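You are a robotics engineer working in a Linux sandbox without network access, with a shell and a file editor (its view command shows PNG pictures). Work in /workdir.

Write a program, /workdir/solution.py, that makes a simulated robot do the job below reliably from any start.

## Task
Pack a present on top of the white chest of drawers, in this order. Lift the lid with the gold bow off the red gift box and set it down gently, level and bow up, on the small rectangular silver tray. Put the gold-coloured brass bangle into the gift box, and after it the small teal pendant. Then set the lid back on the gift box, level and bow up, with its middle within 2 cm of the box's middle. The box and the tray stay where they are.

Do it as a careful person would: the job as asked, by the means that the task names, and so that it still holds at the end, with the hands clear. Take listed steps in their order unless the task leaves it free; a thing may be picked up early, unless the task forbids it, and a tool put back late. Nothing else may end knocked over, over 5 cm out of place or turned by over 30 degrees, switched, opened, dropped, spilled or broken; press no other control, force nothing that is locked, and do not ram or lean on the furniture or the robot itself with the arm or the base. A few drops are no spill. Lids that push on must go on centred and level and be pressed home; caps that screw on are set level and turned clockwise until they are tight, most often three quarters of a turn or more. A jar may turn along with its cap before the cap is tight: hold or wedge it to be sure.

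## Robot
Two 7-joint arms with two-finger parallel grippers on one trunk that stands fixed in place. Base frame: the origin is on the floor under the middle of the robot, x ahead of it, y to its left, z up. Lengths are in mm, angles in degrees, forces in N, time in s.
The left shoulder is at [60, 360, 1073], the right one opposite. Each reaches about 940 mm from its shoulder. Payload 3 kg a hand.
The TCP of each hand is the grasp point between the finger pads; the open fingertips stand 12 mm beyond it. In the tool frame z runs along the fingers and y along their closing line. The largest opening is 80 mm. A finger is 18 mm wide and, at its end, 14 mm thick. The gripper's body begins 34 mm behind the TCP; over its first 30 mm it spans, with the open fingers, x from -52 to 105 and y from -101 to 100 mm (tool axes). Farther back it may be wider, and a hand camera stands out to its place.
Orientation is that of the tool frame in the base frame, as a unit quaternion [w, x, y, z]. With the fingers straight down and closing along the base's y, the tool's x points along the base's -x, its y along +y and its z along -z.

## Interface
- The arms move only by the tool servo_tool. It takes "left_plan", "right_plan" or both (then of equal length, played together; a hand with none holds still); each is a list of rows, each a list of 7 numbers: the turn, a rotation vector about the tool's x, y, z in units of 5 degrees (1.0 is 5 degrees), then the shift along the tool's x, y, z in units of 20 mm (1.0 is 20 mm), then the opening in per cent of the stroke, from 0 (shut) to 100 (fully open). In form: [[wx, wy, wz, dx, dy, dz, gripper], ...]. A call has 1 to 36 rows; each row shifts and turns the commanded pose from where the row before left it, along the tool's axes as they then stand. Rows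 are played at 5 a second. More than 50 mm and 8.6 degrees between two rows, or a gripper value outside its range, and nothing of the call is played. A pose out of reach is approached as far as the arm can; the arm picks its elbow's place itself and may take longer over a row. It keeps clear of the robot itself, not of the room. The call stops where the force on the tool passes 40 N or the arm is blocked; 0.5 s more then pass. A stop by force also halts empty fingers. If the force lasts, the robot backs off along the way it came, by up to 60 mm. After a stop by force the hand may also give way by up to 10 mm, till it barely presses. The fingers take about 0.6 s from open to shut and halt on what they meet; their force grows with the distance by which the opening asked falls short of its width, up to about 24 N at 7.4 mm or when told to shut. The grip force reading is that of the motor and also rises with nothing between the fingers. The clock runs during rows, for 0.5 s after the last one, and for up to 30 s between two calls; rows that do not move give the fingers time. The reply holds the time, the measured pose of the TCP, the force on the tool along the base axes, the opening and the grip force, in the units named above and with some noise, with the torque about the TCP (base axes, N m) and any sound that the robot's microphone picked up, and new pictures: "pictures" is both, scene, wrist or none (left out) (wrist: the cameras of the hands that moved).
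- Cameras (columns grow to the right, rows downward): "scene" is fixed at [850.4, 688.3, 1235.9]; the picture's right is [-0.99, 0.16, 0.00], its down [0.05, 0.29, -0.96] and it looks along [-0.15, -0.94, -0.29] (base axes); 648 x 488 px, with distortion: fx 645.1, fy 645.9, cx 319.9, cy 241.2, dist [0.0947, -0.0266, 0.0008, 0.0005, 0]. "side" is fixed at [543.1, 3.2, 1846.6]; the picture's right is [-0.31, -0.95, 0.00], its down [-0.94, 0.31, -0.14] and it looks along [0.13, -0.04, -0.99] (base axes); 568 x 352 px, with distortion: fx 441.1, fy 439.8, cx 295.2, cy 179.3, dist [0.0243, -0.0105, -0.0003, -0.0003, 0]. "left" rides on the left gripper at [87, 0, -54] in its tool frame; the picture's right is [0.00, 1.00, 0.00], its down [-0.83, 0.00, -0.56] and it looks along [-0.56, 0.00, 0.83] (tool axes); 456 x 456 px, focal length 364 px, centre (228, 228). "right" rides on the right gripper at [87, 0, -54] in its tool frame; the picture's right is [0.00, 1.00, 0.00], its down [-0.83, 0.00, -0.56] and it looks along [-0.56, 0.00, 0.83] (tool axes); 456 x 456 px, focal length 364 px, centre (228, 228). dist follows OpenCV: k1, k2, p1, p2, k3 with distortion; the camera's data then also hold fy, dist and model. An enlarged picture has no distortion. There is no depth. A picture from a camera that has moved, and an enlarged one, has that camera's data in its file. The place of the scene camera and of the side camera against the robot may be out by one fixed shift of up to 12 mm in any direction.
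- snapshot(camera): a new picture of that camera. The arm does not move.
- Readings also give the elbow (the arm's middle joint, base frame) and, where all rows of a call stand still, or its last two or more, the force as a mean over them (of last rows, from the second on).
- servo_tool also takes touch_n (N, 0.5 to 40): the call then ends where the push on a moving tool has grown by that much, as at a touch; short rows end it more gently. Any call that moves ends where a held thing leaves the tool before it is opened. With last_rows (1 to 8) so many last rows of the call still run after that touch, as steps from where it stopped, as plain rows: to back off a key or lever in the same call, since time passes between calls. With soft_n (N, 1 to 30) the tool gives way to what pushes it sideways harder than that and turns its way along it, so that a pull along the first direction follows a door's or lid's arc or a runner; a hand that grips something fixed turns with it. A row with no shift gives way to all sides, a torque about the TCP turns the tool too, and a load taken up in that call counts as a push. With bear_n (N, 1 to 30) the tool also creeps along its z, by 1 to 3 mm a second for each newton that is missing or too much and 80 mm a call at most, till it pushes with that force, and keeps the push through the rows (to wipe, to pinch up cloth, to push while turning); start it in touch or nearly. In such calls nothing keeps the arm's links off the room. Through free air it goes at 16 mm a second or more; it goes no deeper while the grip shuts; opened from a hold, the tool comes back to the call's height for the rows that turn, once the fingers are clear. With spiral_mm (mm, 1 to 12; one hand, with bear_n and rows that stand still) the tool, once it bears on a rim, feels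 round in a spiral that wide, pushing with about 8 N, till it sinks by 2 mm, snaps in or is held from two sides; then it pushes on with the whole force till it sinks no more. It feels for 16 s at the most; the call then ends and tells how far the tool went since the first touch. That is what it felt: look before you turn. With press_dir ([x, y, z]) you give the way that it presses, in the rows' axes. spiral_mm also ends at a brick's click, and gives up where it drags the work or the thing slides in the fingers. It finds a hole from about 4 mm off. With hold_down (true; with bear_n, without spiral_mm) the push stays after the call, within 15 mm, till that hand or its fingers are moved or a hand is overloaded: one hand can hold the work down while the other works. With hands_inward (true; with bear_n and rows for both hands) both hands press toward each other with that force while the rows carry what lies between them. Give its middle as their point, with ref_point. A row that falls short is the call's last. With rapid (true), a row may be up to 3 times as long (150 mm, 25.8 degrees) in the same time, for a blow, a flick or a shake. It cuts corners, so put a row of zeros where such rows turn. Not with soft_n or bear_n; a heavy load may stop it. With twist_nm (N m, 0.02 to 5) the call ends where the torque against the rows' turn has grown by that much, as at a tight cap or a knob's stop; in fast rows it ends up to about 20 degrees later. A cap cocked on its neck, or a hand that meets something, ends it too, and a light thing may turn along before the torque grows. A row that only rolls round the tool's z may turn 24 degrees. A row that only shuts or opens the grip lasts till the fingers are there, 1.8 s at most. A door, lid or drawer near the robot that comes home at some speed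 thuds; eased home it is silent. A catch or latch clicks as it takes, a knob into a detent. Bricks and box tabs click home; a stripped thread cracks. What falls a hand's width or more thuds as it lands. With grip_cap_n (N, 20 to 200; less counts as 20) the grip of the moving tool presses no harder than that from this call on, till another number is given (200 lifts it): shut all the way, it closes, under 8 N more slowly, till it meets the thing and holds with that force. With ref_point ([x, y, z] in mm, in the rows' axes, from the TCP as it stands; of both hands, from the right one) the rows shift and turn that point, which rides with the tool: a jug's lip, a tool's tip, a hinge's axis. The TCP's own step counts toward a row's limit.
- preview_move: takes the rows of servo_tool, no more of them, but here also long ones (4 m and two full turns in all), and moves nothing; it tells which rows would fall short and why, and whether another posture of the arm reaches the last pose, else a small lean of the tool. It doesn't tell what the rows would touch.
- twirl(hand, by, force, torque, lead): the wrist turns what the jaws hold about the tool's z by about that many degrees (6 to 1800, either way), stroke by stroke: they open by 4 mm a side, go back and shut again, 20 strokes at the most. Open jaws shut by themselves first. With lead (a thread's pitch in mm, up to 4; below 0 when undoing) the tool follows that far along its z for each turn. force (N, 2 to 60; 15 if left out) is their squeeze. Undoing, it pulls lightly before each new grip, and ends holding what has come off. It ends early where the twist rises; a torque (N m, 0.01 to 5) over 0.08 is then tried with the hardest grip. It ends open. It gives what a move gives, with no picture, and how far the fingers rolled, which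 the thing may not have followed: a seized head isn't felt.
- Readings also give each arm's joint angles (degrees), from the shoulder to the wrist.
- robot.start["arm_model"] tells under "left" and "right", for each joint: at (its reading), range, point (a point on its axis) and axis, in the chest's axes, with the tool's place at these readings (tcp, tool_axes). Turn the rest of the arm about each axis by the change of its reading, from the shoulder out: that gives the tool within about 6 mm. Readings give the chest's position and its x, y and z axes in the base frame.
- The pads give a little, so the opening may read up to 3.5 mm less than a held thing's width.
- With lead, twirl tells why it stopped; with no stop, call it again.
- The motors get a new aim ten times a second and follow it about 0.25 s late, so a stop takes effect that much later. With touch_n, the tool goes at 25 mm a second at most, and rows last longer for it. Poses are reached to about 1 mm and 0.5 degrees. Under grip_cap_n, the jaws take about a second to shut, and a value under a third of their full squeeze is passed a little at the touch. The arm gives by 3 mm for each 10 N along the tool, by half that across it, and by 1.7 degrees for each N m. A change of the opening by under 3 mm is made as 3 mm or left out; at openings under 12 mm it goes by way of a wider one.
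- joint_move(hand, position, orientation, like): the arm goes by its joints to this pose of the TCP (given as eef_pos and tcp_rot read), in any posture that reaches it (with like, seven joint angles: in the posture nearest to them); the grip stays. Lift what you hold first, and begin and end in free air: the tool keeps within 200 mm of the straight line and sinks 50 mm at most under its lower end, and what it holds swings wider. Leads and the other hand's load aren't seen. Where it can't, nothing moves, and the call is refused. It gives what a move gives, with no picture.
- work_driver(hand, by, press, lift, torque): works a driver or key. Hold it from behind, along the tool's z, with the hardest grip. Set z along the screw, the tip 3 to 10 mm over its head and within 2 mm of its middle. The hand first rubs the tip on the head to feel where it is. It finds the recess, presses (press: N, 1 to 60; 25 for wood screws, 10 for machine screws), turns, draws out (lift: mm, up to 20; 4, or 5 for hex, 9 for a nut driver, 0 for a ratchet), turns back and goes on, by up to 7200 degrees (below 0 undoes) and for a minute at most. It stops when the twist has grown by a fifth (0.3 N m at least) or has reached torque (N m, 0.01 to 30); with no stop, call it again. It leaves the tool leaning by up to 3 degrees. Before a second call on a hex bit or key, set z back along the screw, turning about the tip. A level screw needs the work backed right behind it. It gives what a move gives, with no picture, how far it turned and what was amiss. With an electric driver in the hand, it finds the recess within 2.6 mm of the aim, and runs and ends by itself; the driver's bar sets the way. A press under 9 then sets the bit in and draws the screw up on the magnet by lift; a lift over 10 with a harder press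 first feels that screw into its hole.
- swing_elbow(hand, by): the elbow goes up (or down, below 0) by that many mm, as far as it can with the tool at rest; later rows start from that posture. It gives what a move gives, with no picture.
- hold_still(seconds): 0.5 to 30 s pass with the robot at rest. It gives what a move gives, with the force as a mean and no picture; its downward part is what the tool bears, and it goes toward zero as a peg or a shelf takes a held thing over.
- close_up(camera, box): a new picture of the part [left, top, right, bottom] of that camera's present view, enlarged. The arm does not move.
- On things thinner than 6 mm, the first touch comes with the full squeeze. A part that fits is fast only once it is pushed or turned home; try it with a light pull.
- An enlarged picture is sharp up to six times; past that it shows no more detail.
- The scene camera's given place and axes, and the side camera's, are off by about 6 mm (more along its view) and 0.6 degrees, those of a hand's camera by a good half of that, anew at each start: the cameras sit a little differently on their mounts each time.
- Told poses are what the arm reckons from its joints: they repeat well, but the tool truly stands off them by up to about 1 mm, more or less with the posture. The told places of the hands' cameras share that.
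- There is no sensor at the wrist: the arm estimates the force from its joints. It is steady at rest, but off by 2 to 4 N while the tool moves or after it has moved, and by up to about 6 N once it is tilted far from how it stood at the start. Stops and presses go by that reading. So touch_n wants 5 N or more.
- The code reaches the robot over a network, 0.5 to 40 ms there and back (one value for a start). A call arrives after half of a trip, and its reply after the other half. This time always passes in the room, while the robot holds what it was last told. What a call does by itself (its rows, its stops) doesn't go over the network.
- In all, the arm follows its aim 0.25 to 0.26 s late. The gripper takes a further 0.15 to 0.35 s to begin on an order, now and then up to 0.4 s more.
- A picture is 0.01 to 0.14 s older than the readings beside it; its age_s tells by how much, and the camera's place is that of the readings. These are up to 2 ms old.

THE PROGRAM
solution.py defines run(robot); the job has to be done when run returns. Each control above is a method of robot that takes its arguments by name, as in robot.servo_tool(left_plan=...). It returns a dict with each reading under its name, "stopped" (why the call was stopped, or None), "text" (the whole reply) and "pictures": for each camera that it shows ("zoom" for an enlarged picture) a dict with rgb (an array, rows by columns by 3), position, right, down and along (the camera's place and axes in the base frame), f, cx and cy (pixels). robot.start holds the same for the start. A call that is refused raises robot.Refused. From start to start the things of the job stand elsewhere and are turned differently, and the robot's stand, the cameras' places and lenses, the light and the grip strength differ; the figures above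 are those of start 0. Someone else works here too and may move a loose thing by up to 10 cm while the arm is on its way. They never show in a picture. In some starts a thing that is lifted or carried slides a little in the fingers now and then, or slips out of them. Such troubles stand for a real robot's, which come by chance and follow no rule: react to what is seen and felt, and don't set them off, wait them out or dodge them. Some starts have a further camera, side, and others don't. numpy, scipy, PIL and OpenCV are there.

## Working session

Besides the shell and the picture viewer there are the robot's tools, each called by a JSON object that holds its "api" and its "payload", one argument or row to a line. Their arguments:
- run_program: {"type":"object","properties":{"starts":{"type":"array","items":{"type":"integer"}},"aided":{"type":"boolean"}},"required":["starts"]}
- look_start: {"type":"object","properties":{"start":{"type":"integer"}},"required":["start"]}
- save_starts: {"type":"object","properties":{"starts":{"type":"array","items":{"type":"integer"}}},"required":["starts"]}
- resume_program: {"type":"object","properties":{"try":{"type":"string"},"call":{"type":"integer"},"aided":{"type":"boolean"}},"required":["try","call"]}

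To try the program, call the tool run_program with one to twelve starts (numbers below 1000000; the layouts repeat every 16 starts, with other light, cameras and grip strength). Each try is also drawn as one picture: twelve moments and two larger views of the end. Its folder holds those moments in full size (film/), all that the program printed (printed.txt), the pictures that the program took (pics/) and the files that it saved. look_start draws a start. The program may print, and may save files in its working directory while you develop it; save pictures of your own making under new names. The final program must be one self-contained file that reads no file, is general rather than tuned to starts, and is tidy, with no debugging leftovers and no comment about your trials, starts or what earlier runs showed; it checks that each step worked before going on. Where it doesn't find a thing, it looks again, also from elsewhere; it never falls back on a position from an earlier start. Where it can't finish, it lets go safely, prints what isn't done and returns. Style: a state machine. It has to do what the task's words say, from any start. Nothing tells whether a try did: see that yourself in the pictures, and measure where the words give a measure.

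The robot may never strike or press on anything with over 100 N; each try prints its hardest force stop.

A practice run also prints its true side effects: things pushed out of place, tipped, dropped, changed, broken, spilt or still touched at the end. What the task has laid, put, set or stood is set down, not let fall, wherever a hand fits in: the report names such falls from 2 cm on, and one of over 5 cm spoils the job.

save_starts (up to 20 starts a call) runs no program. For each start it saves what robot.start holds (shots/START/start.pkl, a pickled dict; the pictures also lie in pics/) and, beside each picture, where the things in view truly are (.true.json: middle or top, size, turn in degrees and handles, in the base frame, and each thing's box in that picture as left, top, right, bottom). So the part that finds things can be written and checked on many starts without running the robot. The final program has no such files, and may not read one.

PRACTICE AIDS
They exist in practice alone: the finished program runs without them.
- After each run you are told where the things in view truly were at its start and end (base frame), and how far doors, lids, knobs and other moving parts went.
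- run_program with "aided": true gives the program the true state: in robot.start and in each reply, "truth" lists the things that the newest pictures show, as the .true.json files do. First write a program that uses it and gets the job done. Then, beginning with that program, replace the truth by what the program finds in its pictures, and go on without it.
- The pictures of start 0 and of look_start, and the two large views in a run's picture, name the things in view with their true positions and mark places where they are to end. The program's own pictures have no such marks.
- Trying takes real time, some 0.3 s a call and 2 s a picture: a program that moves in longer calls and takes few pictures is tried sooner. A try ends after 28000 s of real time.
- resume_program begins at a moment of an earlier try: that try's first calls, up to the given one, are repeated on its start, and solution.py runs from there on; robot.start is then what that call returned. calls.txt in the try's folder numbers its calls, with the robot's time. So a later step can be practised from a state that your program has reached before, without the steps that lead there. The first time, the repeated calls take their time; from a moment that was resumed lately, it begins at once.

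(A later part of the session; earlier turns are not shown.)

```bash
cd /workdir && cat src/b_see.py
```

```text
# ---------------------------------------------------------------- pictures

CELL = 2.0
PLAN_X, PLAN_Y = np.arange(460.0, 1140.0, CELL), np.arange(-640.0, 640.0, CELL)
MOUNT = Pose([87.0, 0.0, -54.0], np.array([[0, 1, 0], [-0.8271, 0, -0.5621], [-0.5621, 0, 0.8271]]).T)


def ramp(values, low, high):
    return np.clip((values - low) / (high - low), 0, 1).astype(np.float32)


def sample(image, uv):
    """The image's values at the pixels uv, which have the shape (rows, columns, 2)."""
    return cv2.remap(image, uv.astype(np.float32), None, cv2.INTER_LINEAR, borderMode=cv2.BORDER_CONSTANT)


def blank(image, uv, border):
    """Clears the convex hull of the pixels uv, and a border round it."""
    hull = cv2.convexHull(np.round(np.clip(uv, -5000, 5000)).astype(np.int32))
    cv2.fillConvexPoly(image, hull, 0)
    cv2.polylines(image, [hull], True, 0, 2 * border + 1)


class View:
    """A hand camera's picture. Each colour has a mask from 0 to 1 and a shade that is linear in light."""

    def __init__(self, picture, tool, opening, mount=MOUNT):
        self.tool, self.opening = tool, opening
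        self.f, self.centre = picture["f"], np.array([picture["cx"], picture["cy"]]) - 0.5
        rgb = cv2.GaussianBlur(np.asarray(picture["rgb"], np.float32), (0, 0), 0.7)
        r, g, b = cv2.split(rgb / self._white(rgb))
        high, low = np.maximum(np.maximum(r, g), b), np.minimum(np.minimum(r, g), b)
        self.light = (r + g + b) / 3
        red = ramp((r - np.maximum(g, b)) / (r + 0.05), 0.25, 0.55)
        gold = ramp((np.minimum(r, g) - b) / (g + 0.05), 0.12, 0.42)
        teal = ramp((g - r - np.maximum(b - 1.25 * g, 0)) / (g + 0.05), 0.12, 0.4)
        dark = 1 - ramp(self.light, 0.3, 0.6)
        self.mask = {"red": red, "gold": gold, "teal": teal, "dark": dark,
                     "rim": ramp((r - g) / (r + 0.05), 0.05, 0.45) * (1 - gold),
                     "wrap": ramp((r - b) / (r + 0.05), 0.2, 0.55), "ribbon": gold,
                     "thing": np.maximum(ramp((high - low) / (high + 0.05), 0.15, 0.35),
                                         1 - ramp(self.light, 0.3, 0.5))}
        self.shade = {"rim": r - g, "gold": r - b, "wrap": r - b, "ribbon": g - b, "teal": g - r, "dark": -self.light}
        self.aim(mount)

    @staticmethod
    def _white(rgb):
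        """The colour of the white top: the usual colour of the light, nearly grey pixels."""
        pixels = rgb[::4, ::4].reshape(-1, 3)
        grey = pixels[pixels.min(1) >= 0.62 * pixels.max(1)]
        grey = grey if len(grey) > 200 else pixels
        light = grey.sum(1)
        return np.maximum(np.median(grey[light >= 0.6 * np.percentile(light, 90)], 0), 1)

    def aim(self, mount):
        """Sets the camera on this mount and marks the pixels that the fingers leave free."""
        self.camera = self.tool @ mount
        self.free = np.ones(self.light.shape, np.float32)
        inner = self.opening / 2
        tip = corners((-FINGER_HALF, FINGER_HALF), (inner, inner + FINGER_THICK), (PAD_BACK, FINGER_TIP))
        root = np.vstack([corners((-10, 10), (inner + 8, inner + FINGER_THICK), (PAD_BACK,)),
                          corners((-12, 12), (inner + 10, inner + 27), (-22, -34))])
        for part, side in product((tip, root), (1, -1)):
            blank(self.free, self.project(self.tool(part * [1, side, 1])), 3)

    def without(self, points):
        """This view with the convex body round the points out of sight."""
        view = copy(self)
        view.free = self.free.copy()
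        blank(view.free, self.project(points), 3)
        return view

    def project(self, points, camera=None):
        camera = camera or self.camera
        local = (points - camera.p) @ camera.R
        return self.centre + self.f * local[..., :2] / np.maximum(local[..., 2:], 1.0)

    def plan_to_picture(self, z):
        """The homography from (column, row) of the plan at height z to the picture."""
        lens = np.array([[self.f, 0, self.centre[0]], [0, self.f, self.centre[1]], [0, 0, 1]])
        origin = np.array([PLAN_X[0], PLAN_Y[0], z]) - self.camera.p
        return lens @ self.camera.R.T @ np.column_stack([[0, CELL, 0], [CELL, 0, 0], origin])

    def plan(self, image, z):
        """An image of this view as it lies on the level plane at height z: rows are x, columns y."""
        scale = CELL * self.f / max(self.camera.p[2] - z, 1.0)
        if scale > 2.2 and image.dtype == np.float32:
            image = cv2.GaussianBlur(image, (0, 0), min(0.35 * scale, 4.0))
        return cv2.warpPerspective(image, self.plan_to_picture(z), (len(PLAN_Y), len(PLAN_X)),
                                   flags=cv2.INTER_LINEAR | cv2.WARP_INVERSE_MAP)

    def values(self, image, points):
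        """An image's values at those of the points that are in sight."""
        uv = self.project(points)[None]
        return sample(image, uv)[sample(self.free, uv) > 0.9]


# ---------------------------------------------------------------- fitting outlines to edges

class Edge(namedtuple("Edge", "points normals colour")):
    """Points of a body at which a colour ends, with the picture's directions that lead out of it."""

    def where(self, keep):
        return Edge(self.points[keep], self.normals[keep], self.colour)


def outline(vertices, uv, colour, spacing=5.0, hole=False):
    """Points on the outline of a convex body whose vertices lie at uv, with normals away from colour."""
    ring = cv2.convexHull(uv.astype(np.float32), returnPoints=False).ravel()
    ring = np.append(ring, ring[0])
    sides = np.diff(uv[ring], axis=0)
    run = np.concatenate([[0], np.cumsum(np.linalg.norm(sides, axis=1))])
    at = np.linspace(0, run[-1], int(np.clip(run[-1] / spacing, 24, 160)), endpoint=False) + 1e-3
    k = np.searchsorted(run, at) - 1
    length = (run[k + 1] - run[k])[:, None]
    points = vertices[ring[k]] + (vertices[ring[k + 1]] - vertices[ring[k]]) * (at - run[k])[:, None] / length
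    normals = sides[k, ::-1] * [1, -1] / length
    return Edge(points, -normals if hole else normals, colour)


def find_edges(view, colour, uv, normals, reach):
    """How far along each normal the colour ends, and whether it clearly does."""
    t = np.arange(-reach - 3, reach + 3.1, 0.5)
    line = uv[:, None] + t[:, None] * normals[:, None]
    mask, shade = sample(view.mask[colour], line), sample(view.shade[colour], line)
    drop = (mask[:, :-6] - mask[:, 6:]) * (sample(view.free, line)[:, 3:-3] > 0.9)
    best = 3 + np.argmax((drop * np.exp(-0.5 * (t[3:-3] / (reach + 1)) ** 2))[:, 3:-3], 1)
    rows = np.arange(len(uv))[:, None]
    near = best[:, None] + 3 + np.arange(-4, 5)
    slope = np.maximum(shade[rows, near - 1] - shade[rows, near + 1], 1e-4) ** 2
    return (slope * t[near]).sum(1) / slope.sum(1), drop[rows[:, 0], best] > 0.22


def nudged(pose, step):
    return Pose(pose.p + step[:3], turn(step[3:]) @ pose.R)


def fit_pose(pose, views, edges_of, project, spread, reaches):
    """Moves pose until its edges lie on those in the views; spread tells how far it is likely to be off.

    Gives the pose, the share of the edge points in sight that agree with it, and the share in sight.
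    """
    first, spread = pose, np.array(spread, float)
    agreed = in_sight = 0.0
    for reach in reaches:
        rows, gaps, seen, most = [], [], 0, 0.0
        for view in views:
            count = total = 0
            for edge in edges_of(view, pose):
                uv = project(view, pose, edge.points)
                free = sample(view.free, uv[None])[0] > 0.9 if len(uv) else np.zeros(0, bool)
                total, count = total + len(uv), count + free.sum()
                if not free.any():
                    continue
                points, normals, uv = edge.points[free], edge.normals[free], uv[free]
                gap, clear = find_edges(view, edge.colour, uv, normals, reach)
                slopes = [((project(view, nudged(pose, 0.1 * unit), points) - uv) * normals).sum(1) / 0.1
                          for unit in np.eye(6)]
                rows.append(np.array(slopes).T[clear])
                gaps.append(gap[clear])
            seen, most = seen + count, max(most, count / max(total, 1))
        if sum(map(len, gaps)) < 12:
            return pose, 0.0, most
        J, gap = np.vstack(rows), np.concatenate(gaps)
        drift = np.concatenate([pose.p - first.p, turn_of(pose.R @ first.R.T)])
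        step, scale = np.zeros(6), max(0.6, reach / 4)
        for _ in range(6):
            weight = 0.25 / scale ** 2 / (1 + ((gap - J @ step) / scale) ** 2)
            step = np.linalg.solve(J.T @ (J * weight[:, None]) + np.diag(spread ** -2),
                                   J.T @ (weight * gap) - drift / spread ** 2)
        pose = nudged(pose, step)
        agreed, in_sight = float(np.sum(np.abs(gap - J @ step) < 1.5) / seen), most
    return pose, agreed, in_sight


def pad_edges(view, mount):
    """The outlines of both dark finger pads but for their grooved inner faces."""
    edges = []
    for side in (1, -1):
        inner = view.opening / 2
        pad = np.array([(x, side * y, z) for x, z in PAD_PROFILE for y in (inner, inner + PAD_THICK)])
        edge = outline(pad, view.project(pad, mount), "dark", 3.0)
        edges.append(edge.where(np.abs(edge.points[:, 1]) > inner + 2))
    return edges


def calibrate(views):
    """Finds where a hand's camera truly sits from the finger pads in its pictures."""
    def contrast(mount, edges):
        total = 0.0
        for view, edge in edges:
            uv = view.project(edge.points, mount)
            sides = sample(view.mask["dark"], np.stack([uv - 3 * edge.normals, uv + 3 * edge.normals]))
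            total += np.sum(sides[0] - sides[1])
        return total

    for view in views:
        view.free[:] = 1
    edges = [(view, edge) for view in views for edge in pad_edges(view, MOUNT)]
    shifts = np.arange(-9, 9.1, 1.5)
    rough = max((MOUNT.moved(MOUNT.R @ shift) for shift in product(shifts, shifts, shifts[::2])),
                key=lambda mount: contrast(mount, edges))
    mount, agreed, _ = fit_pose(rough, views, pad_edges, lambda view, m, points: view.project(points, m),
                                (4, 4, 4, 0.1, 0.1, 0.1), (6, 4, 3, 2))
    mount = mount if agreed > 0.3 else MOUNT
    for view in views:
        view.aim(mount)
    return mount


# ---------------------------------------------------------------- the things' looks

def rounded_square(half, radius, z):
    arc = circle(radius, z, 16)
    centres = [(1, 1), (-1, 1), (-1, -1), (1, -1)]
    return np.vstack([arc[np.arange(4 * k, 4 * k + 5) % 16] + np.array([*centre, 0]) * (half - radius)
                      for k, centre in enumerate(centres)])


LID_SHAPE = np.vstack([rounded_square(LID_HALF, LID_ROUND, 0.0)] + [
    rounded_square(LID_HALF - inset, LID_ROUND - inset, LID_HEIGHT - drop)
    for inset, drop in (LID_BEVEL * (1 - toward(angle)[:2]) for angle in (0, 22, 45, 67, 90))])
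RIBBON = corners((-RIBBON_HALF, RIBBON_HALF), (-40, 40), (LID_HEIGHT + 0.4,))
LOOPS = np.array([(along * x, y, z) for along in (1, -1) for y in (-9.5, 9.5) for x, z in
                  ((30, KNOT_TOP + 1), (46, 46), (46, LID_HEIGHT))]) @ turn(UP * LOOP_TURN).T
LID_FACE = corners(np.linspace(-36, 36, 9), np.linspace(-36, 36, 9), (LID_HEIGHT,))
LOOP_RIMS = np.array([(along * x, y, z) for along in (1, -1) for y in (-7, 7) for x, z in
                      ((24, 50.5), (29, 51), (34, 50), (39, 47.5), (43, 44))]) @ turn(UP * LOOP_TURN).T
BOX_SHAPE = np.vstack([rounded_square(BOX_HALF, 2.5, z) for z in (0.0, BOX_HEIGHT - 0.5)])
BOX_MOUTH = rounded_square(BOX_INSIDE, 0.5, BOX_HEIGHT)
RING_SHAPE = np.vstack([circle(RING_OUTSIDE - 1.2 * u * u, RING_HEIGHT * (1 + u) / 2)
                        for u in (-1, -0.5, 0, 0.5, 1)])
EYE = circle(3.2, DISC_HEIGHT / 2, 12) + [EYE_REACH - 4.2, 0, 0]
DISC_SHAPE = np.vstack([circle(DISC_RADIUS, z, 32) for z in (0.0, DISC_HEIGHT)])
DISC_FACE = circle(FACE_RADIUS, DISC_HEIGHT - 1, 32)


def lid_edges(view, pose):
    return [outline(LID_SHAPE, view.project(pose(LID_SHAPE)), "wrap")]


def within(uv, others):
    """Which of the pixels uv lie in the convex hull of the others."""
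    hull = cv2.convexHull(others.astype(np.float32))
    return np.array([cv2.pointPolygonTest(hull, (float(u), float(v)), False) > 0 for u, v in uv], bool)


def held_lid_edges(view, pose):
    """The red parts of the lid's outline and the ribbon's edges, where the bow's loops don't hide them."""
    body = outline(LID_SHAPE, view.project(pose(LID_SHAPE)), "rim")
    ribbon = outline(RIBBON, view.project(pose(RIBBON)), "ribbon")
    edges = body.where(np.abs(body.points[:, 0]) > RIBBON_HALF + 2), ribbon.where(np.abs(ribbon.points[:, 1]) < 39.5)
    return [edge.where(~within(view.project(pose(edge.points)), view.project(pose(LOOPS)))) for edge in edges]


def box_edges(view, pose):
    return [outline(BOX_SHAPE, view.project(pose(BOX_SHAPE)), "rim"),
            outline(BOX_MOUTH, view.project(pose(BOX_MOUTH)), "rim", hole=True)]


def bangle_edges(view, pose):
    """The outer outline, and the hole: what the two inner rims leave open of each other."""
    edges = [outline(RING_SHAPE, view.project(pose(RING_SHAPE)), "gold", 4.0)]
    rims = [circle(RING_INSIDE, z) for z in (0.0, RING_HEIGHT)]
    for rim, other in (rims, rims[::-1]):
        edge = outline(rim, view.project(pose(rim)), "gold", 4.0, hole=True)
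        edges.append(edge.where(within(view.project(pose(edge.points)), view.project(pose(other)))))
    return edges


def pendant_edges(view, pose):
    return [outline(DISC_FACE, view.project(pose(DISC_FACE)), "teal", 3.0)]


def pendant_back_edges(view, pose):
    return [outline(DISC_SHAPE, view.project(pose(DISC_SHAPE)), "gold", 3.0)]


def band(inner, outer):
    """A ring-shaped kernel for the plan."""
    r = np.arange(-int(outer / CELL), int(outer / CELL) + 1) * CELL
    radius = np.hypot(*np.meshgrid(r, r))
    return ((radius >= inner) & (radius <= outer)).astype(np.float32)


# cues: (colour, kernel, weight), which add up to a rough score on the plan at each of the heights over
# the top; tests: (colour, points, least share, most share); spread: how far a rough pose may be off.
Looks = namedtuple("Looks", "edges cues least face heights yaws tests spread")
LOOSE, LEVEL, LYING = (10, 10, 10, 8, 8, 15), (10, 10, 6, 0.02, 0.02, 15), (10, 10, 0.4, 0.02, 0.02, 15)
LOOKS = {
    "lid": Looks(lid_edges, [("red", band(20, 44), 1.0), ("gold", band(0, 12), 0.4)], 0.6, LID_HEIGHT,
                 (LID_SEAT, 28.0), (0, 22, 45, 67), [("wrap", LID_FACE, 0.5, 1)], LOOSE),
    "box": Looks(box_edges, [("rim", band(38, 54), 4.0), ("red", band(0, 32), -4.0)], 0.2, BOX_HEIGHT - 4,
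                 (0.0,), (0, 15, 30, 45, 60, 75), [("red", circle(25, BOX_HEIGHT), 0, 0.3)], LYING),
    "bangle": Looks(bangle_edges, [("gold", band(29, 36), 1.5), ("gold", band(0, 22), -1.0),
                                   ("gold", band(42, 48), -1.0)], 0.25, RING_HEIGHT / 2,
                    (0.0, 14.0, 30.0), (0,), [], LOOSE),
    "pendant": Looks(pendant_edges, [("teal", band(0, 10), 1.0), ("teal", band(16, 22), -2.0)], 0.4, DISC_HEIGHT,
                     (0.0, 30.0), (0,), [("teal", circle(7, DISC_HEIGHT), 0.4, 1)], LEVEL),
    "pendant's back": Looks(pendant_back_edges, [("gold", band(0, 11), 1.0), ("gold", band(17, 23), -2.0)], 0.5,
                            DISC_HEIGHT, (0.0,), (0,), [("gold", circle(7, DISC_HEIGHT), 0.5, 1),
                                                        ("gold", circle(19, DISC_HEIGHT), 0, 0.25)], LYING),
}


def fit_thing(edges, pose, views, spread, reaches=(12, 8, 5, 3, 2, 2)):
    return fit_pose(pose, views, edges, lambda view, at, points: view.project(at(points)), spread, reaches)


def colour_share(views, colour, points):
    values = np.concatenate([view.values(view.mask[colour], points) for view in views])
    return float(values.mean()) if len(values) else 0.0


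def mean_under(image, free, kernel):
    """The mean of image under the kernel where enough of that is in sight."""
    kernel = (kernel / kernel.sum()).astype(np.float32)
    seen = cv2.filter2D(free, -1, kernel, borderType=cv2.BORDER_CONSTANT)
    return cv2.filter2D(image * free, -1, kernel, borderType=cv2.BORDER_CONSTANT) / np.maximum(seen, 0.6)


def guesses(name, views, allowed):
    """Rough places of a thing, best first."""
    looks, found = LOOKS[name], []
    for view, height in product(views, looks.heights):
        z = TOP + height + looks.face
        free = view.plan(view.free, z)
        score = allowed * sum(weight * mean_under(view.plan(view.mask[colour], z), free, kernel)
                              for colour, kernel, weight in looks.cues)
        for _ in range(2):
            i, j = np.unravel_index(np.argmax(score), score.shape)
            if score[i, j] > looks.least:
                found.append((score[i, j], np.array([PLAN_X[i], PLAN_Y[j], TOP + height])))
            cv2.circle(score, (int(j), int(i)), 20, 0, -1)
    places = []
    for _, place in sorted(found, key=lambda item: -item[0]):
        if all(np.linalg.norm(place - other) > 12 for other in places):
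            places.append(place)
    return places[:5]


def looks_right(name, pose, views):
    return (-12 < pose.p[2] - TOP < 60 and pose.tilt < 60
            and all(least <= colour_share(views, colour, pose(points)) <= most
                    for colour, points, least, most in LOOKS[name].tests))


def turned_to_fit(name, pose, views):
    """Turns the lid's x axis along its loops, and the pendant's toward its eye."""
    if name == "lid":
        return max((pose, pose @ level(0, 0, 0, 90)), key=lambda option: colour_share(views, "gold", option(LOOP_RIMS)))
    if name.startswith("pendant"):
        return max((pose @ level(0, 0, 0, angle) for angle in range(0, 360, 5)),
                   key=lambda option: sum(view.values(view.shade["gold"], option(EYE)).sum() for view in views))
    return pose


def starts_for(name, views, allowed, hint):
    if hint:
        yield hint
    for place in guesses(name, views, allowed):
        yield from (level(*place, yaw) for yaw in LOOKS[name].yaws)


def find_thing(name, views, allowed, rest_at, hint=None):
    """The pose of a thing in the views, or None. It is taken to lie level at the height that rest_at gives
    for its place, unless the views speak against that."""
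    looks, best, best_share = LOOKS[name], None, 0.45
    for start in starts_for(name, views, allowed, hint):
        pose, share, in_sight = fit_thing(looks.edges, start, views, looks.spread)
        rest = rest_at(pose.p)
        flat, flat_share, _ = fit_thing(looks.edges, level(*pose.p[:2], rest, pose.yaw), views, LYING, (5, 3, 2, 2))
        benefit = 0.25 if abs(rest - pose.p[2]) < 6 and pose.tilt < 6 else 0.05
        if flat_share > share - benefit and abs(flat.p[2] - rest) < 4:
            pose, share = flat.at_height(rest), max(share, flat_share)
        if share > best_share and in_sight > 0.3 and looks_right(name, pose, views):
            best, best_share = pose, share
            if share > 0.7:
                break
    return best and turned_to_fit(name, best, views)


TRAY_RIM_LEVEL = TOP + TRAY_HEIGHT - 2


def tray_cues(view):
    """Plans at the height of the tray's rim: where the view sees, and where it shows sharp lines or colour."""
    flat = np.log(view.plan(view.light, TRAY_RIM_LEVEL) + 0.1)
    free = cv2.erode(view.plan(view.free, TRAY_RIM_LEVEL), np.ones((3, 3)))
    busy = ramp(np.hypot(cv2.Sobel(flat, -1, 1, 0), cv2.Sobel(flat, -1, 0, 1)), 0.15, 0.9)
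    colour = np.maximum(view.plan(view.mask["wrap"], TRAY_RIM_LEVEL), ramp(-flat, 0.95, 1.3))
    return np.array([free, free * busy, free * colour])


def tray_is_gone(pose, view):
    """Whether the view shows that the tray's rim is no longer where this pose has it."""
    free, busy, _ = tray_cues(view)
    points = corners(np.arange(-62, 63, 4), np.arange(-42, 43, 4), (0,))
    rim = pose(points[np.any(np.abs(points[:, :2]) == np.subtract(TRAY_HALF, 3), 1)])
    uv = ((rim[:, 1::-1] - [PLAN_Y[0], PLAN_X[0]]) / CELL)[None]
    in_sight = sample(cv2.erode(free, np.ones((5, 5))), uv) > 0.9
    return in_sight.mean() > 0.15 and sample(cv2.dilate(busy, np.ones((5, 5))), uv)[in_sight].mean() < 0.55


def find_tray(views, allowed):
    """The tray: a rounded rectangle of its size with a busy rim and no colour inside."""
    margin = 44
    window = tuple(slice(max(k.min() - margin, 0), k.max() + margin) for k in np.nonzero(allowed))
    seen, busy, colour = (cue[window] for cue in sum(map(tray_cues, views)))
    busy, colour, free = busy / np.maximum(seen, 1), colour / np.maximum(seen, 1), np.minimum(seen, 1)
    r = np.arange(-margin, margin + 1) * CELL
    x, y = np.meshgrid(r, r, indexing="ij")
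    best, best_score = None, 0.25
    for yaw in range(0, 180, 4):
        c, s, _ = toward(yaw)
        u, v = np.abs(c * x + s * y) - TRAY_HALF[0], np.abs(c * y - s * x) - TRAY_HALF[1]
        ends, sides, edge = (np.abs(u + 3) < 4) & (v < -6), (np.abs(v + 3) < 4) & (u < -6), np.maximum(u, v)
        score = allowed[window] * (np.minimum(mean_under(busy, free, ends), mean_under(busy, free, sides))
                                   - mean_under(busy, free, np.abs(edge - 9) < 3)
                                   - mean_under(colour, free, edge < -14))
        i, j = np.unravel_index(np.argmax(score), score.shape)
        if score[i, j] > best_score:
            best, best_score = level(PLAN_X[window[0]][i], PLAN_Y[window[1]][j], TOP, yaw), score[i, j]
    return best
```

```bash
cd /workdir && cat src/c_arm.py src/e_room.py; cat build.sh rec.py st.sh tr.sh pic.py ev.py; ls runs
```

```text
# ---------------------------------------------------------------- the arms' shape and reach

def beads(a, b, radius, spacing):
    """Spheres (x, y, z, radius) along a line."""
    a, b = np.array([*a, radius], float), np.array([*b, radius], float)
    return np.linspace(a, b, int(np.linalg.norm(a - b) / spacing) + 2)


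def hand_spheres():
    """The gripper's body, the block and the camera beside it, and the flange."""
    parts = [beads((x, -92, z), (x, 92, z), 10, 9)
             for x, z in ((-10, -44), (10, -44), (-16, -62), (16, -62), (-20, -82), (20, -82))]
    parts += [beads((x, -25, z), (x, 25, z), 3, 6) for x in (-49, -35) for z in (-47, -64, -81)]
    parts += [beads((0, -70, -100), (0, 70, -100), 33, 20), beads((0, 0, -120), (0, 0, -160), 46, 20),
              beads((0, -62, -128), (0, 62, -128), 38, 20), beads((30, 0, -94), (85, 0, -72), 8, 9),
              beads((92, -5, -66), (92, 5, -66), 20, 10)]
    return np.vstack(parts)


def finger_spheres(opening):
    profile = [(2, 10), (12, 10), (12, -5), (24, -23), (24, -34)]
    one = np.vstack([beads((x, a[0], a[1]), (x, b[0], b[1]), 2, 4)
                     for a, b in zip(profile, profile[1:]) for x in (-7.5, 7.5)])
    one[:, 1] += opening / 2
    return np.vstack([one, one * [1, -1, 1, 1]])


HAND_SPHERES = hand_spheres()


class Arm:
    """One arm's kinematics, from the model that the robot gives of itself."""

    def __init__(self, hand, start):
        model = start["arm_model"][hand]
        chest = Pose(start["chest position"], np.array(start["chest axes"], float).T)
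        self.hand = hand
        self.zero = np.array(model["at"], float)
        self.low, self.high = np.array(model["range"], float).T
        self.points = chest(np.array(model["point"], float))
        self.axes = np.array(model["axis"], float) @ chest.R.T
        self.axes /= np.linalg.norm(self.axes, axis=1, keepdims=True)
        self.tool = chest @ Pose(model["tcp"], Rotation.from_matrix(
            np.array(model["tool_axes"], float).T).as_matrix())
        self.shoulder = self.points[0]
        self.forearm, self.wrist = self._link_spheres()

    def _link_spheres(self):
        """Forearm and wrist at the model's own joint angles. The forearm bows to the inner side."""
        centre, back = self.points[5], -self.tool.R[:, 2]
        along = self.axes[4] * np.sign(self.axes[4] @ (centre - self.points[3]))
        inner = np.cross(along, back)
        inner *= SIDE[self.hand] / np.linalg.norm(inner)
        forearm = np.vstack([
            beads(centre + 45 * inner, centre + 66 * inner, 53, 20),
            beads(centre + 90 * inner - 30 * along, centre + 85 * inner - 130 * along, 40, 25),
            beads(centre + 55 * inner - 170 * along, centre + 25 * inner - 205 * along, 45, 25),
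            beads(centre - 230 * along, centre - 330 * along, 58, 35)])
        top = self.points[6] + back * ((centre - self.points[6]) @ back)
        wrist = np.vstack([beads(centre - 15 * inner, centre + 20 * inner, 50, 20),
                           beads(centre - 12 * inner, top - 12 * inner, 48, 25),
                           beads(top - 40 * back, top + 50 * back, 48, 25)])
        return forearm, wrist

    def links(self, q):
        """How each link has moved from where the model has it."""
        moves, move = [], Pose(np.zeros(3))
        for point, axis, angle in zip(self.points, self.axes, q - self.zero):
            R = turn(axis * angle)
            move = move @ Pose(point - R @ point, R)
            moves.append(move)
        return moves

    def solve(self, q, goal, rounds=25):
        """The joint angles nearest to q that put the tool at goal, or None."""
        q = np.array(q, float)
        if np.linalg.norm(goal.p - self.shoulder) > 980:
            return None
        for _ in range(rounds):
            moves = self.links(q)
            tool = moves[-1] @ self.tool
            twist = cv2.Rodrigues(goal.R @ tool.R.T)[0].ravel()
            error = np.concatenate([goal.p - tool.p, 300 * twist])
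            if np.linalg.norm(error) < 0.5:
                return q if self.slack(q) > 0 else None
            axes = np.array([m.R @ a for m, a in zip(moves, self.axes)])
            points = np.array([m(p) for m, p in zip(moves, self.points)])
            J = np.vstack([np.cross(axes, tool.p - points).T, 300 * axes.T])
            step = np.degrees(J.T @ np.linalg.solve(J @ J.T + 20 * np.eye(6), error))
            q += step * min(1.0, 25 / np.abs(step).max())
        return None

    def slack(self, q):
        """How far the nearest joint is from its end, the stretched elbow counting as one."""
        return min(np.min(q - self.low) - 8, np.min(self.high - q) - 8, q[3] - 36)

    def spheres(self, q):
        moves = self.links(q)
        return np.vstack([placed(moves[4], self.forearm), placed(moves[5], self.wrist)])


def placed(pose, spheres):
    return np.column_stack([pose(spheres[:, :3]), spheres[:, 3]])


# ---------------------------------------------------------------- the room

def find_top(views):
    """The x of the top's front edge and the y of its middle, from where its white ends."""
    total = sum(view.plan((view.light - view.mask["thing"]).clip(0, 1) * view.free, TOP) for view in views)
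    seen = sum(view.plan(view.free, TOP) for view in views)
    white = np.ma.masked_where(seen < 0.5, total / np.maximum(seen, 0.5))
    ahead = (white[4:] - white[:-4])[:120, np.abs(PLAN_Y) < 320].filled(0).mean(1)
    row = 2 + int(np.argmax(ahead))
    across = (white[:, 4:] - white[:, :-4])[row + 4:row + 60].filled(0).mean(0)
    width = int(TOP_WIDTH / CELL)
    across = ndimage.uniform_filter1d(across, 5)
    column = 2 + int(np.argmax(across[:-width] - across[width:]))
    return float(PLAN_X[row]), float(PLAN_Y[column] + TOP_WIDTH / 2)


def silhouettes(view, front, known):
    """The convex outlines of what stands in a view behind the front edge, but for the known bodies."""
    mask = ((view.mask["thing"] * view.free) > 0.5).astype(np.uint8)
    blank(mask, view.project(corners((front - 150, front), (-700, 700), (TOP,))), 4)
    for points in known:
        blank(mask, view.project(points), 5)
    filled = np.zeros_like(mask)
    for contour in cv2.findContours(mask, cv2.RETR_EXTERNAL, cv2.CHAIN_APPROX_SIMPLE)[0]:
        cv2.fillConvexPoly(filled, cv2.convexHull(contour), 1)
    return filled


def clutter_heights(views, allowed, known):
    """For each cell of the plan, how high something stands there, leaving out the known bodies.

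    A column rises while no view sees the white top through it. A wide thing would so seem tall: it is
    cut off well over the height at which it makes up most of its outline in the views.
    """
    filled = [silhouettes(view, PLAN_X[allowed.any(1)][0], known) for view in views]
    free = [(view.free > 0.9).astype(np.uint8) for view in views]
    left = [mask & seen for mask, seen in zip(filled, free)]
    column, heights, rise = allowed > 0, np.zeros(allowed.shape), 4.0
    levels, gains = np.arange(0.0, 200.0, rise), []
    for z in TOP + levels:
        seen = np.array([view.plan(mask, z) for view, mask in zip(views, free)])
        full = np.array([view.plan(mask, z) for view, mask in zip(views, filled)])
        column &= np.all(full >= seen, 0) & (np.any(seen, 0) | (z > TOP))
        solid = cv2.morphologyEx(column.astype(np.uint8), cv2.MORPH_OPEN, band(0, 8).astype(np.uint8))
        if z == TOP:
            labels, count = ndimage.label(solid)
        heights += rise * solid
        gain = sum(view.plan(mask, z) & solid for view, mask in zip(views, left))
        gains.append(ndimage.sum(gain, labels, np.arange(count + 1)))
        for view, mask in zip(views, left):
            mask &= 1 - cv2.warpPerspective(solid, view.plan_to_picture(z), mask.shape[::-1])
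    explained = np.cumsum(gains[1:], 0)
    enough = levels[1 + np.argmax(explained >= 0.6 * explained[-1], 0)]
    wide = np.bincount(labels.ravel()) * CELL ** 2 > 4000
    return np.minimum(heights, np.where(wide, 2 * enough + 4, np.inf)[labels])


def block(half_x, half_y, low, high):
    """Points that fill a cuboid."""
    return corners(*(np.linspace(a, b, int((b - a) / 5) + 2)
                     for a, b in ((-half_x, half_x), (-half_y, half_y), (low, high))))


BODIES = {
    "lid": np.vstack([block(LID_HALF, LID_HALF, 0, LID_HEIGHT),
                      block(LID_HALF, 9, LID_HEIGHT, KNOT_TOP) @ turn(UP * LOOP_TURN).T]),
    "box": block(BOX_HALF, BOX_HALF, 0, BOX_HEIGHT),
    "tray": block(*TRAY_HALF, 0, TRAY_HEIGHT),
    "bangle": np.vstack([circle(RING_OUTSIDE, z) for z in (0, RING_HEIGHT / 2, RING_HEIGHT)]),
    "pendant": np.vstack([circle(DISC_RADIUS, 0, 16), circle(DISC_RADIUS, DISC_HEIGHT, 16), EYE]),
}
SYMMETRY = {"lid": 180.0, "box": 90.0, "tray": 180.0, "bangle": 0.1, "pendant": 360.0}


class Scene:
    """What is known of the top: where it is, the poses of the things, and the clutter on it."""

    def __init__(self, views):
        self.front, self.middle = find_top(views)
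        self.on_top = np.outer((PLAN_X > self.front) & (PLAN_X < self.front + TOP_DEPTH),
                               np.abs(PLAN_Y - self.middle) < TOP_WIDTH / 2).astype(np.float32)
        self.poses, self.face_down = {}, False
        self.clutter = np.zeros((0, 3))

    def map_clutter(self, views):
        heights = clutter_heights(views, self.on_top, [pose(BODIES[name]) for name, pose in self.poses.items()])
        rows, columns, levels = np.nonzero(heights[::2, ::2, None] >= np.arange(4.0, 204.0, 4.0))
        self.clutter = np.column_stack([PLAN_X[2 * rows], PLAN_Y[2 * columns], TOP + 4.0 * (levels + 1)])

    def with_pose(self, name, pose):
        other = copy(self)
        other.poses = {**self.poses, name: pose}
        return other

    def rest(self, name, place):
        """The height at which a thing lies level at a place."""
        def over(other, half):
            pose = self.poses.get(other)
            return other != name and pose is not None and np.all(np.abs(pose.inverse()(place)[:2]) < half)

        if name == "lid":
            return TOP + (LID_SEAT if over("box", 15) else TRAY_HEIGHT if over("tray", 30) else 0)
        if name == "box":
            return TOP
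        if over("lid", LID_HALF):
            return self.poses["lid"].p[2] + LID_HEIGHT
        return TOP + (BOX_FLOOR if over("box", BOX_INSIDE) or over("tray", TRAY_HALF) else 0)

    def locate(self, name, views, radius=np.inf):
        """Looks for a thing in the views, within radius of where it was, and notes its pose. Gives that or None."""
        old = self.poses.get(name)
        allowed = self.on_top
        if old is not None:
            allowed = allowed * (np.hypot(PLAN_X[:, None] - old.p[0], PLAN_Y - old.p[1]) < radius)
        if not allowed.any():
            return None
        if name == "tray":
            pose = find_tray(views, allowed)
        else:
            pose = find_thing(name, views, allowed, lambda place: self.rest(name, place), old)
        if name == "pendant":
            self.face_down = pose is None
            pose = pose or find_thing("pendant's back", views, allowed, lambda place: self.rest(name, place))
        if pose is not None:
            period, last = SYMMETRY[name], old.yaw if old else 0.0
            pose = self.poses[name] = pose @ level(0, 0, 0, period * round(wrap(last - pose.yaw) / period))
        return pose

    def locate_box(self, views, radius):
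        """Looks for the open box; what is packed in it moves along, and is looked for as well."""
        before = self.poses["box"]
        packed = [name for name in ("bangle", "pendant") if self.holds("box", name)]
        pose = self.locate("box", views, radius)
        for name in packed if pose else ():
            self.poses[name] = self.poses[name].moved(pose.p - before.p)
            self.locate(name, views, 25)
        return pose

    def holds(self, target, name):
        """Whether a thing, as last seen, is where it belongs on or in its target."""
        if name not in self.poses or target not in self.poses:
            return False
        pose, off = self.poses[name], apart(self.poses[name].p, self.poses[target].p)
        height = pose.p[2] - TOP
        if target == "tray":
            return off < 18 and pose.tilt < 7 and abs(height - TRAY_HEIGHT) < 6
        if name == "lid":
            return off < 10 and pose.tilt < 4 and height < LID_SEAT + 6
        if name == "bangle":
            return off < 12 and pose.tilt < 15 and height < BOX_FLOOR + 9
        return off < BOX_INSIDE and height < BOX_HEIGHT - 8

    def tree(self, without):
        bodies = [pose(BODIES[name]) for name, pose in self.poses.items() if name not in without]
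        return cKDTree(np.vstack([self.clutter, *bodies, np.zeros((1, 3))]), balanced_tree=False)
#!/bin/bash
cd /workdir
if [ "$1" = final ]; then cat src/*.py > solution.py; else cat src/*.py rec.py > solution.py; fi
python3 -m py_compile solution.py && wc -l solution.py


import builtins as _b, traceback as _tb, time as _t
_LOG = open("trace.txt", "w")


def _note(*a):
    _b.print(*a, file=_LOG, flush=True)


def print(*a):
    _note("PRINT", *a)
    _b.print(*a)


class _Recorder:
    def __init__(self, robot):
        self._r, self.start, self.Refused = robot, robot.start, robot.Refused
        self.log = [("start", {}, robot.start)]

    def __getattr__(self, name):
        def call(**kw):
            reply = getattr(self._r, name)(**kw)
            self.log.append((name, kw, reply))
            h = "left" if "left_plan" in kw else "right"
            _note("      #%d %s t=%.0f n=%d %s op %.1f F%s q%s %s%s" % (
                len(self.log) - 1, h[0], reply["time_s"], len(kw[h + "_plan"]), reply[h + "_eef_pos"], reply[h + "_opening"],
                [round(x) for x in reply[h + "_ft_force"]], [round(x) for x in reply[h + "_joint angles"]],
                "PIC " if reply.get("pictures") else "", "STOP " + reply["stopped"] if reply["stopped"] else ""))
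            if reply.get("truth") and reply.get("pictures"):
                _note("        truth", [(t["name"].split()[-1], t.get("centre"), t.get("yaw"), t.get("foot_top_z")) for t in reply["truth"]
                                 if t["name"] in ("box lid", "gift box", "brass bangle", "teal resin pendant")])
            return reply
        return call


def _wrap(cls, name, after):
    f = getattr(cls, name)

    def g(self, *a, **k):
        if after is None:
            _note("STATE", name, self.step)
        r = f(self, *a, **k)
        if after:
            _note("   ", name, after(self, a, r))
        return r
    setattr(cls, name, g)


for _n in "survey choose approach draw_nearer grasp carry set_down check put_back recover search finish give_up".split():
    _wrap(Packer, _n, None)
_fits = []
_fit0 = fit_thing


def fit_thing(*a):
    r = _fit0(*a)
    _fits.append(r)
    return r


def _last(n=2):
    out = "nfit %d " % len(_fits) + " | ".join("%s %.2f %.2f" % f for f in _fits[-n:])
    _fits.clear()
    return out


_wrap(Scene, "locate", lambda s, a, r: "%s -> %s   %s" % (a[0], r, _last()))
_wrap(Packer, "still_held", lambda s, a, r: "%s held %s   %s" % (r, s.held.p.round(1), _last()))
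_bt = best_transfer


def best_transfer(scene, hands, name, *a):
    r = _bt(scene, hands, name, *a)
    t = r and scene.poses[name] @ r.grip
    _note("    plan", name, r and "%s score %.0f lean %.0f head %.0f" % (r.hand.name, r.score, 180 - t.tilt, wrap(tool_heading(t))))
    return r


def run(robot):
    import pickle
    r = _Recorder(robot)
    p = Packer(r)
    try:
        p.run()
    except Exception:
        _note(_tb.format_exc())
        raise
    finally:
        pickle.dump(r.log, open("log.pkl", "wb"))
#!/bin/bash
# one line of states
for d in "$@"; do echo "== $d $(grep '^      #' $d/trace.txt | tail -1 | awk '{print $1,$3}')"; grep -E '^(STATE|PRINT|Trace|[A-Za-z]*Error)' $d/trace.txt | sed -E 's/STATE //; s/ ([0-9])$/\1/; s/PRINT (.*)/[\1]/' | cut -c1-110 | tr '\n' ' ' | sed -E 's/choose[0-9] approach([0-9]) grasp[0-9] carry[0-9] set_down[0-9] check[0-9]/OK\1/g'; echo; done
#!/bin/bash
# short trace
for d in "$@"; do echo "== $d"; grep -v '^      #' $d/trace.txt | grep -v '^        truth' | sed -E 's/ +nfit [0-9]+.* ([0-9.]+ [0-9.]+)$/ (\1)/; s/STATE //' | cut -c1-150; done
import pickle,sys,cv2,numpy as np
from mont import mont
# pic.py cols scale crop run:call ...
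cols,sc=int(sys.argv[1]),float(sys.argv[2]); crop=eval(sys.argv[3]); ims=[];C={}
for a in sys.argv[4:]:
    run,c=a.split(':'); L=C.setdefault(run,None) or pickle.load(open('runs/%s/log.pkl'%run,'rb')); C[run]=L
    P=L[int(c)][2]['pictures']; im=list(P.values())[0]['rgb'][...,::-1]
    if crop: im=im[crop[1]:crop[3],crop[0]:crop[2]]
    ims.append(cv2.resize(np.ascontiguousarray(im),None,fx=sc,fy=sc,interpolation=cv2.INTER_CUBIC))
cv2.imwrite('v/a.png',mont(ims,cols,labels=[a[-12:] for a in sys.argv[4:]]))
import pickle,sys,numpy as np
# truth timeline: print changes of things between pictures
for run in sys.argv[1:]:
    L=pickle.load(open(run+'/log.pkl','rb')); last={}; print('==',run)
    for i,(n,kw,r) in enumerate(L):
        out=[]
        for t in r.get('truth',[]) if r.get('pictures') else []:
            if 'centre' in t and 'yaw' in t and 'cabinet' not in t['name'] and 'drawer' not in t['name']:
                k=t['name'].split()[-1]; s=(*t['centre'],t['yaw'],t.get('tilt',0))
                if k in last and (np.abs(np.subtract(s[:3],last[k][:3])).max()>1.5 or abs((s[3]-last[k][3]+180)%360-180)>1.5 or abs(s[4]-last[k][4])>1.5): out.append('%s %s'%(k,[int(x) for x in s])); last[k]=s
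                last.setdefault(k,s)
        if out: print(i,'; '.join(out))
002_start3
003_start3
004_start3
005_start0
005_start1
005_start6
005_start9
006_start16
007_start17
007_start18
007_start22
007_start23
007_start24
007_start25
007_start27
007_start28
007_start30
007_start31
008_start19
009_start17
009_start19
009_start22
009_start31
010_start17
010_start22
010_start23
010_start28
010_start30
010_start31
```

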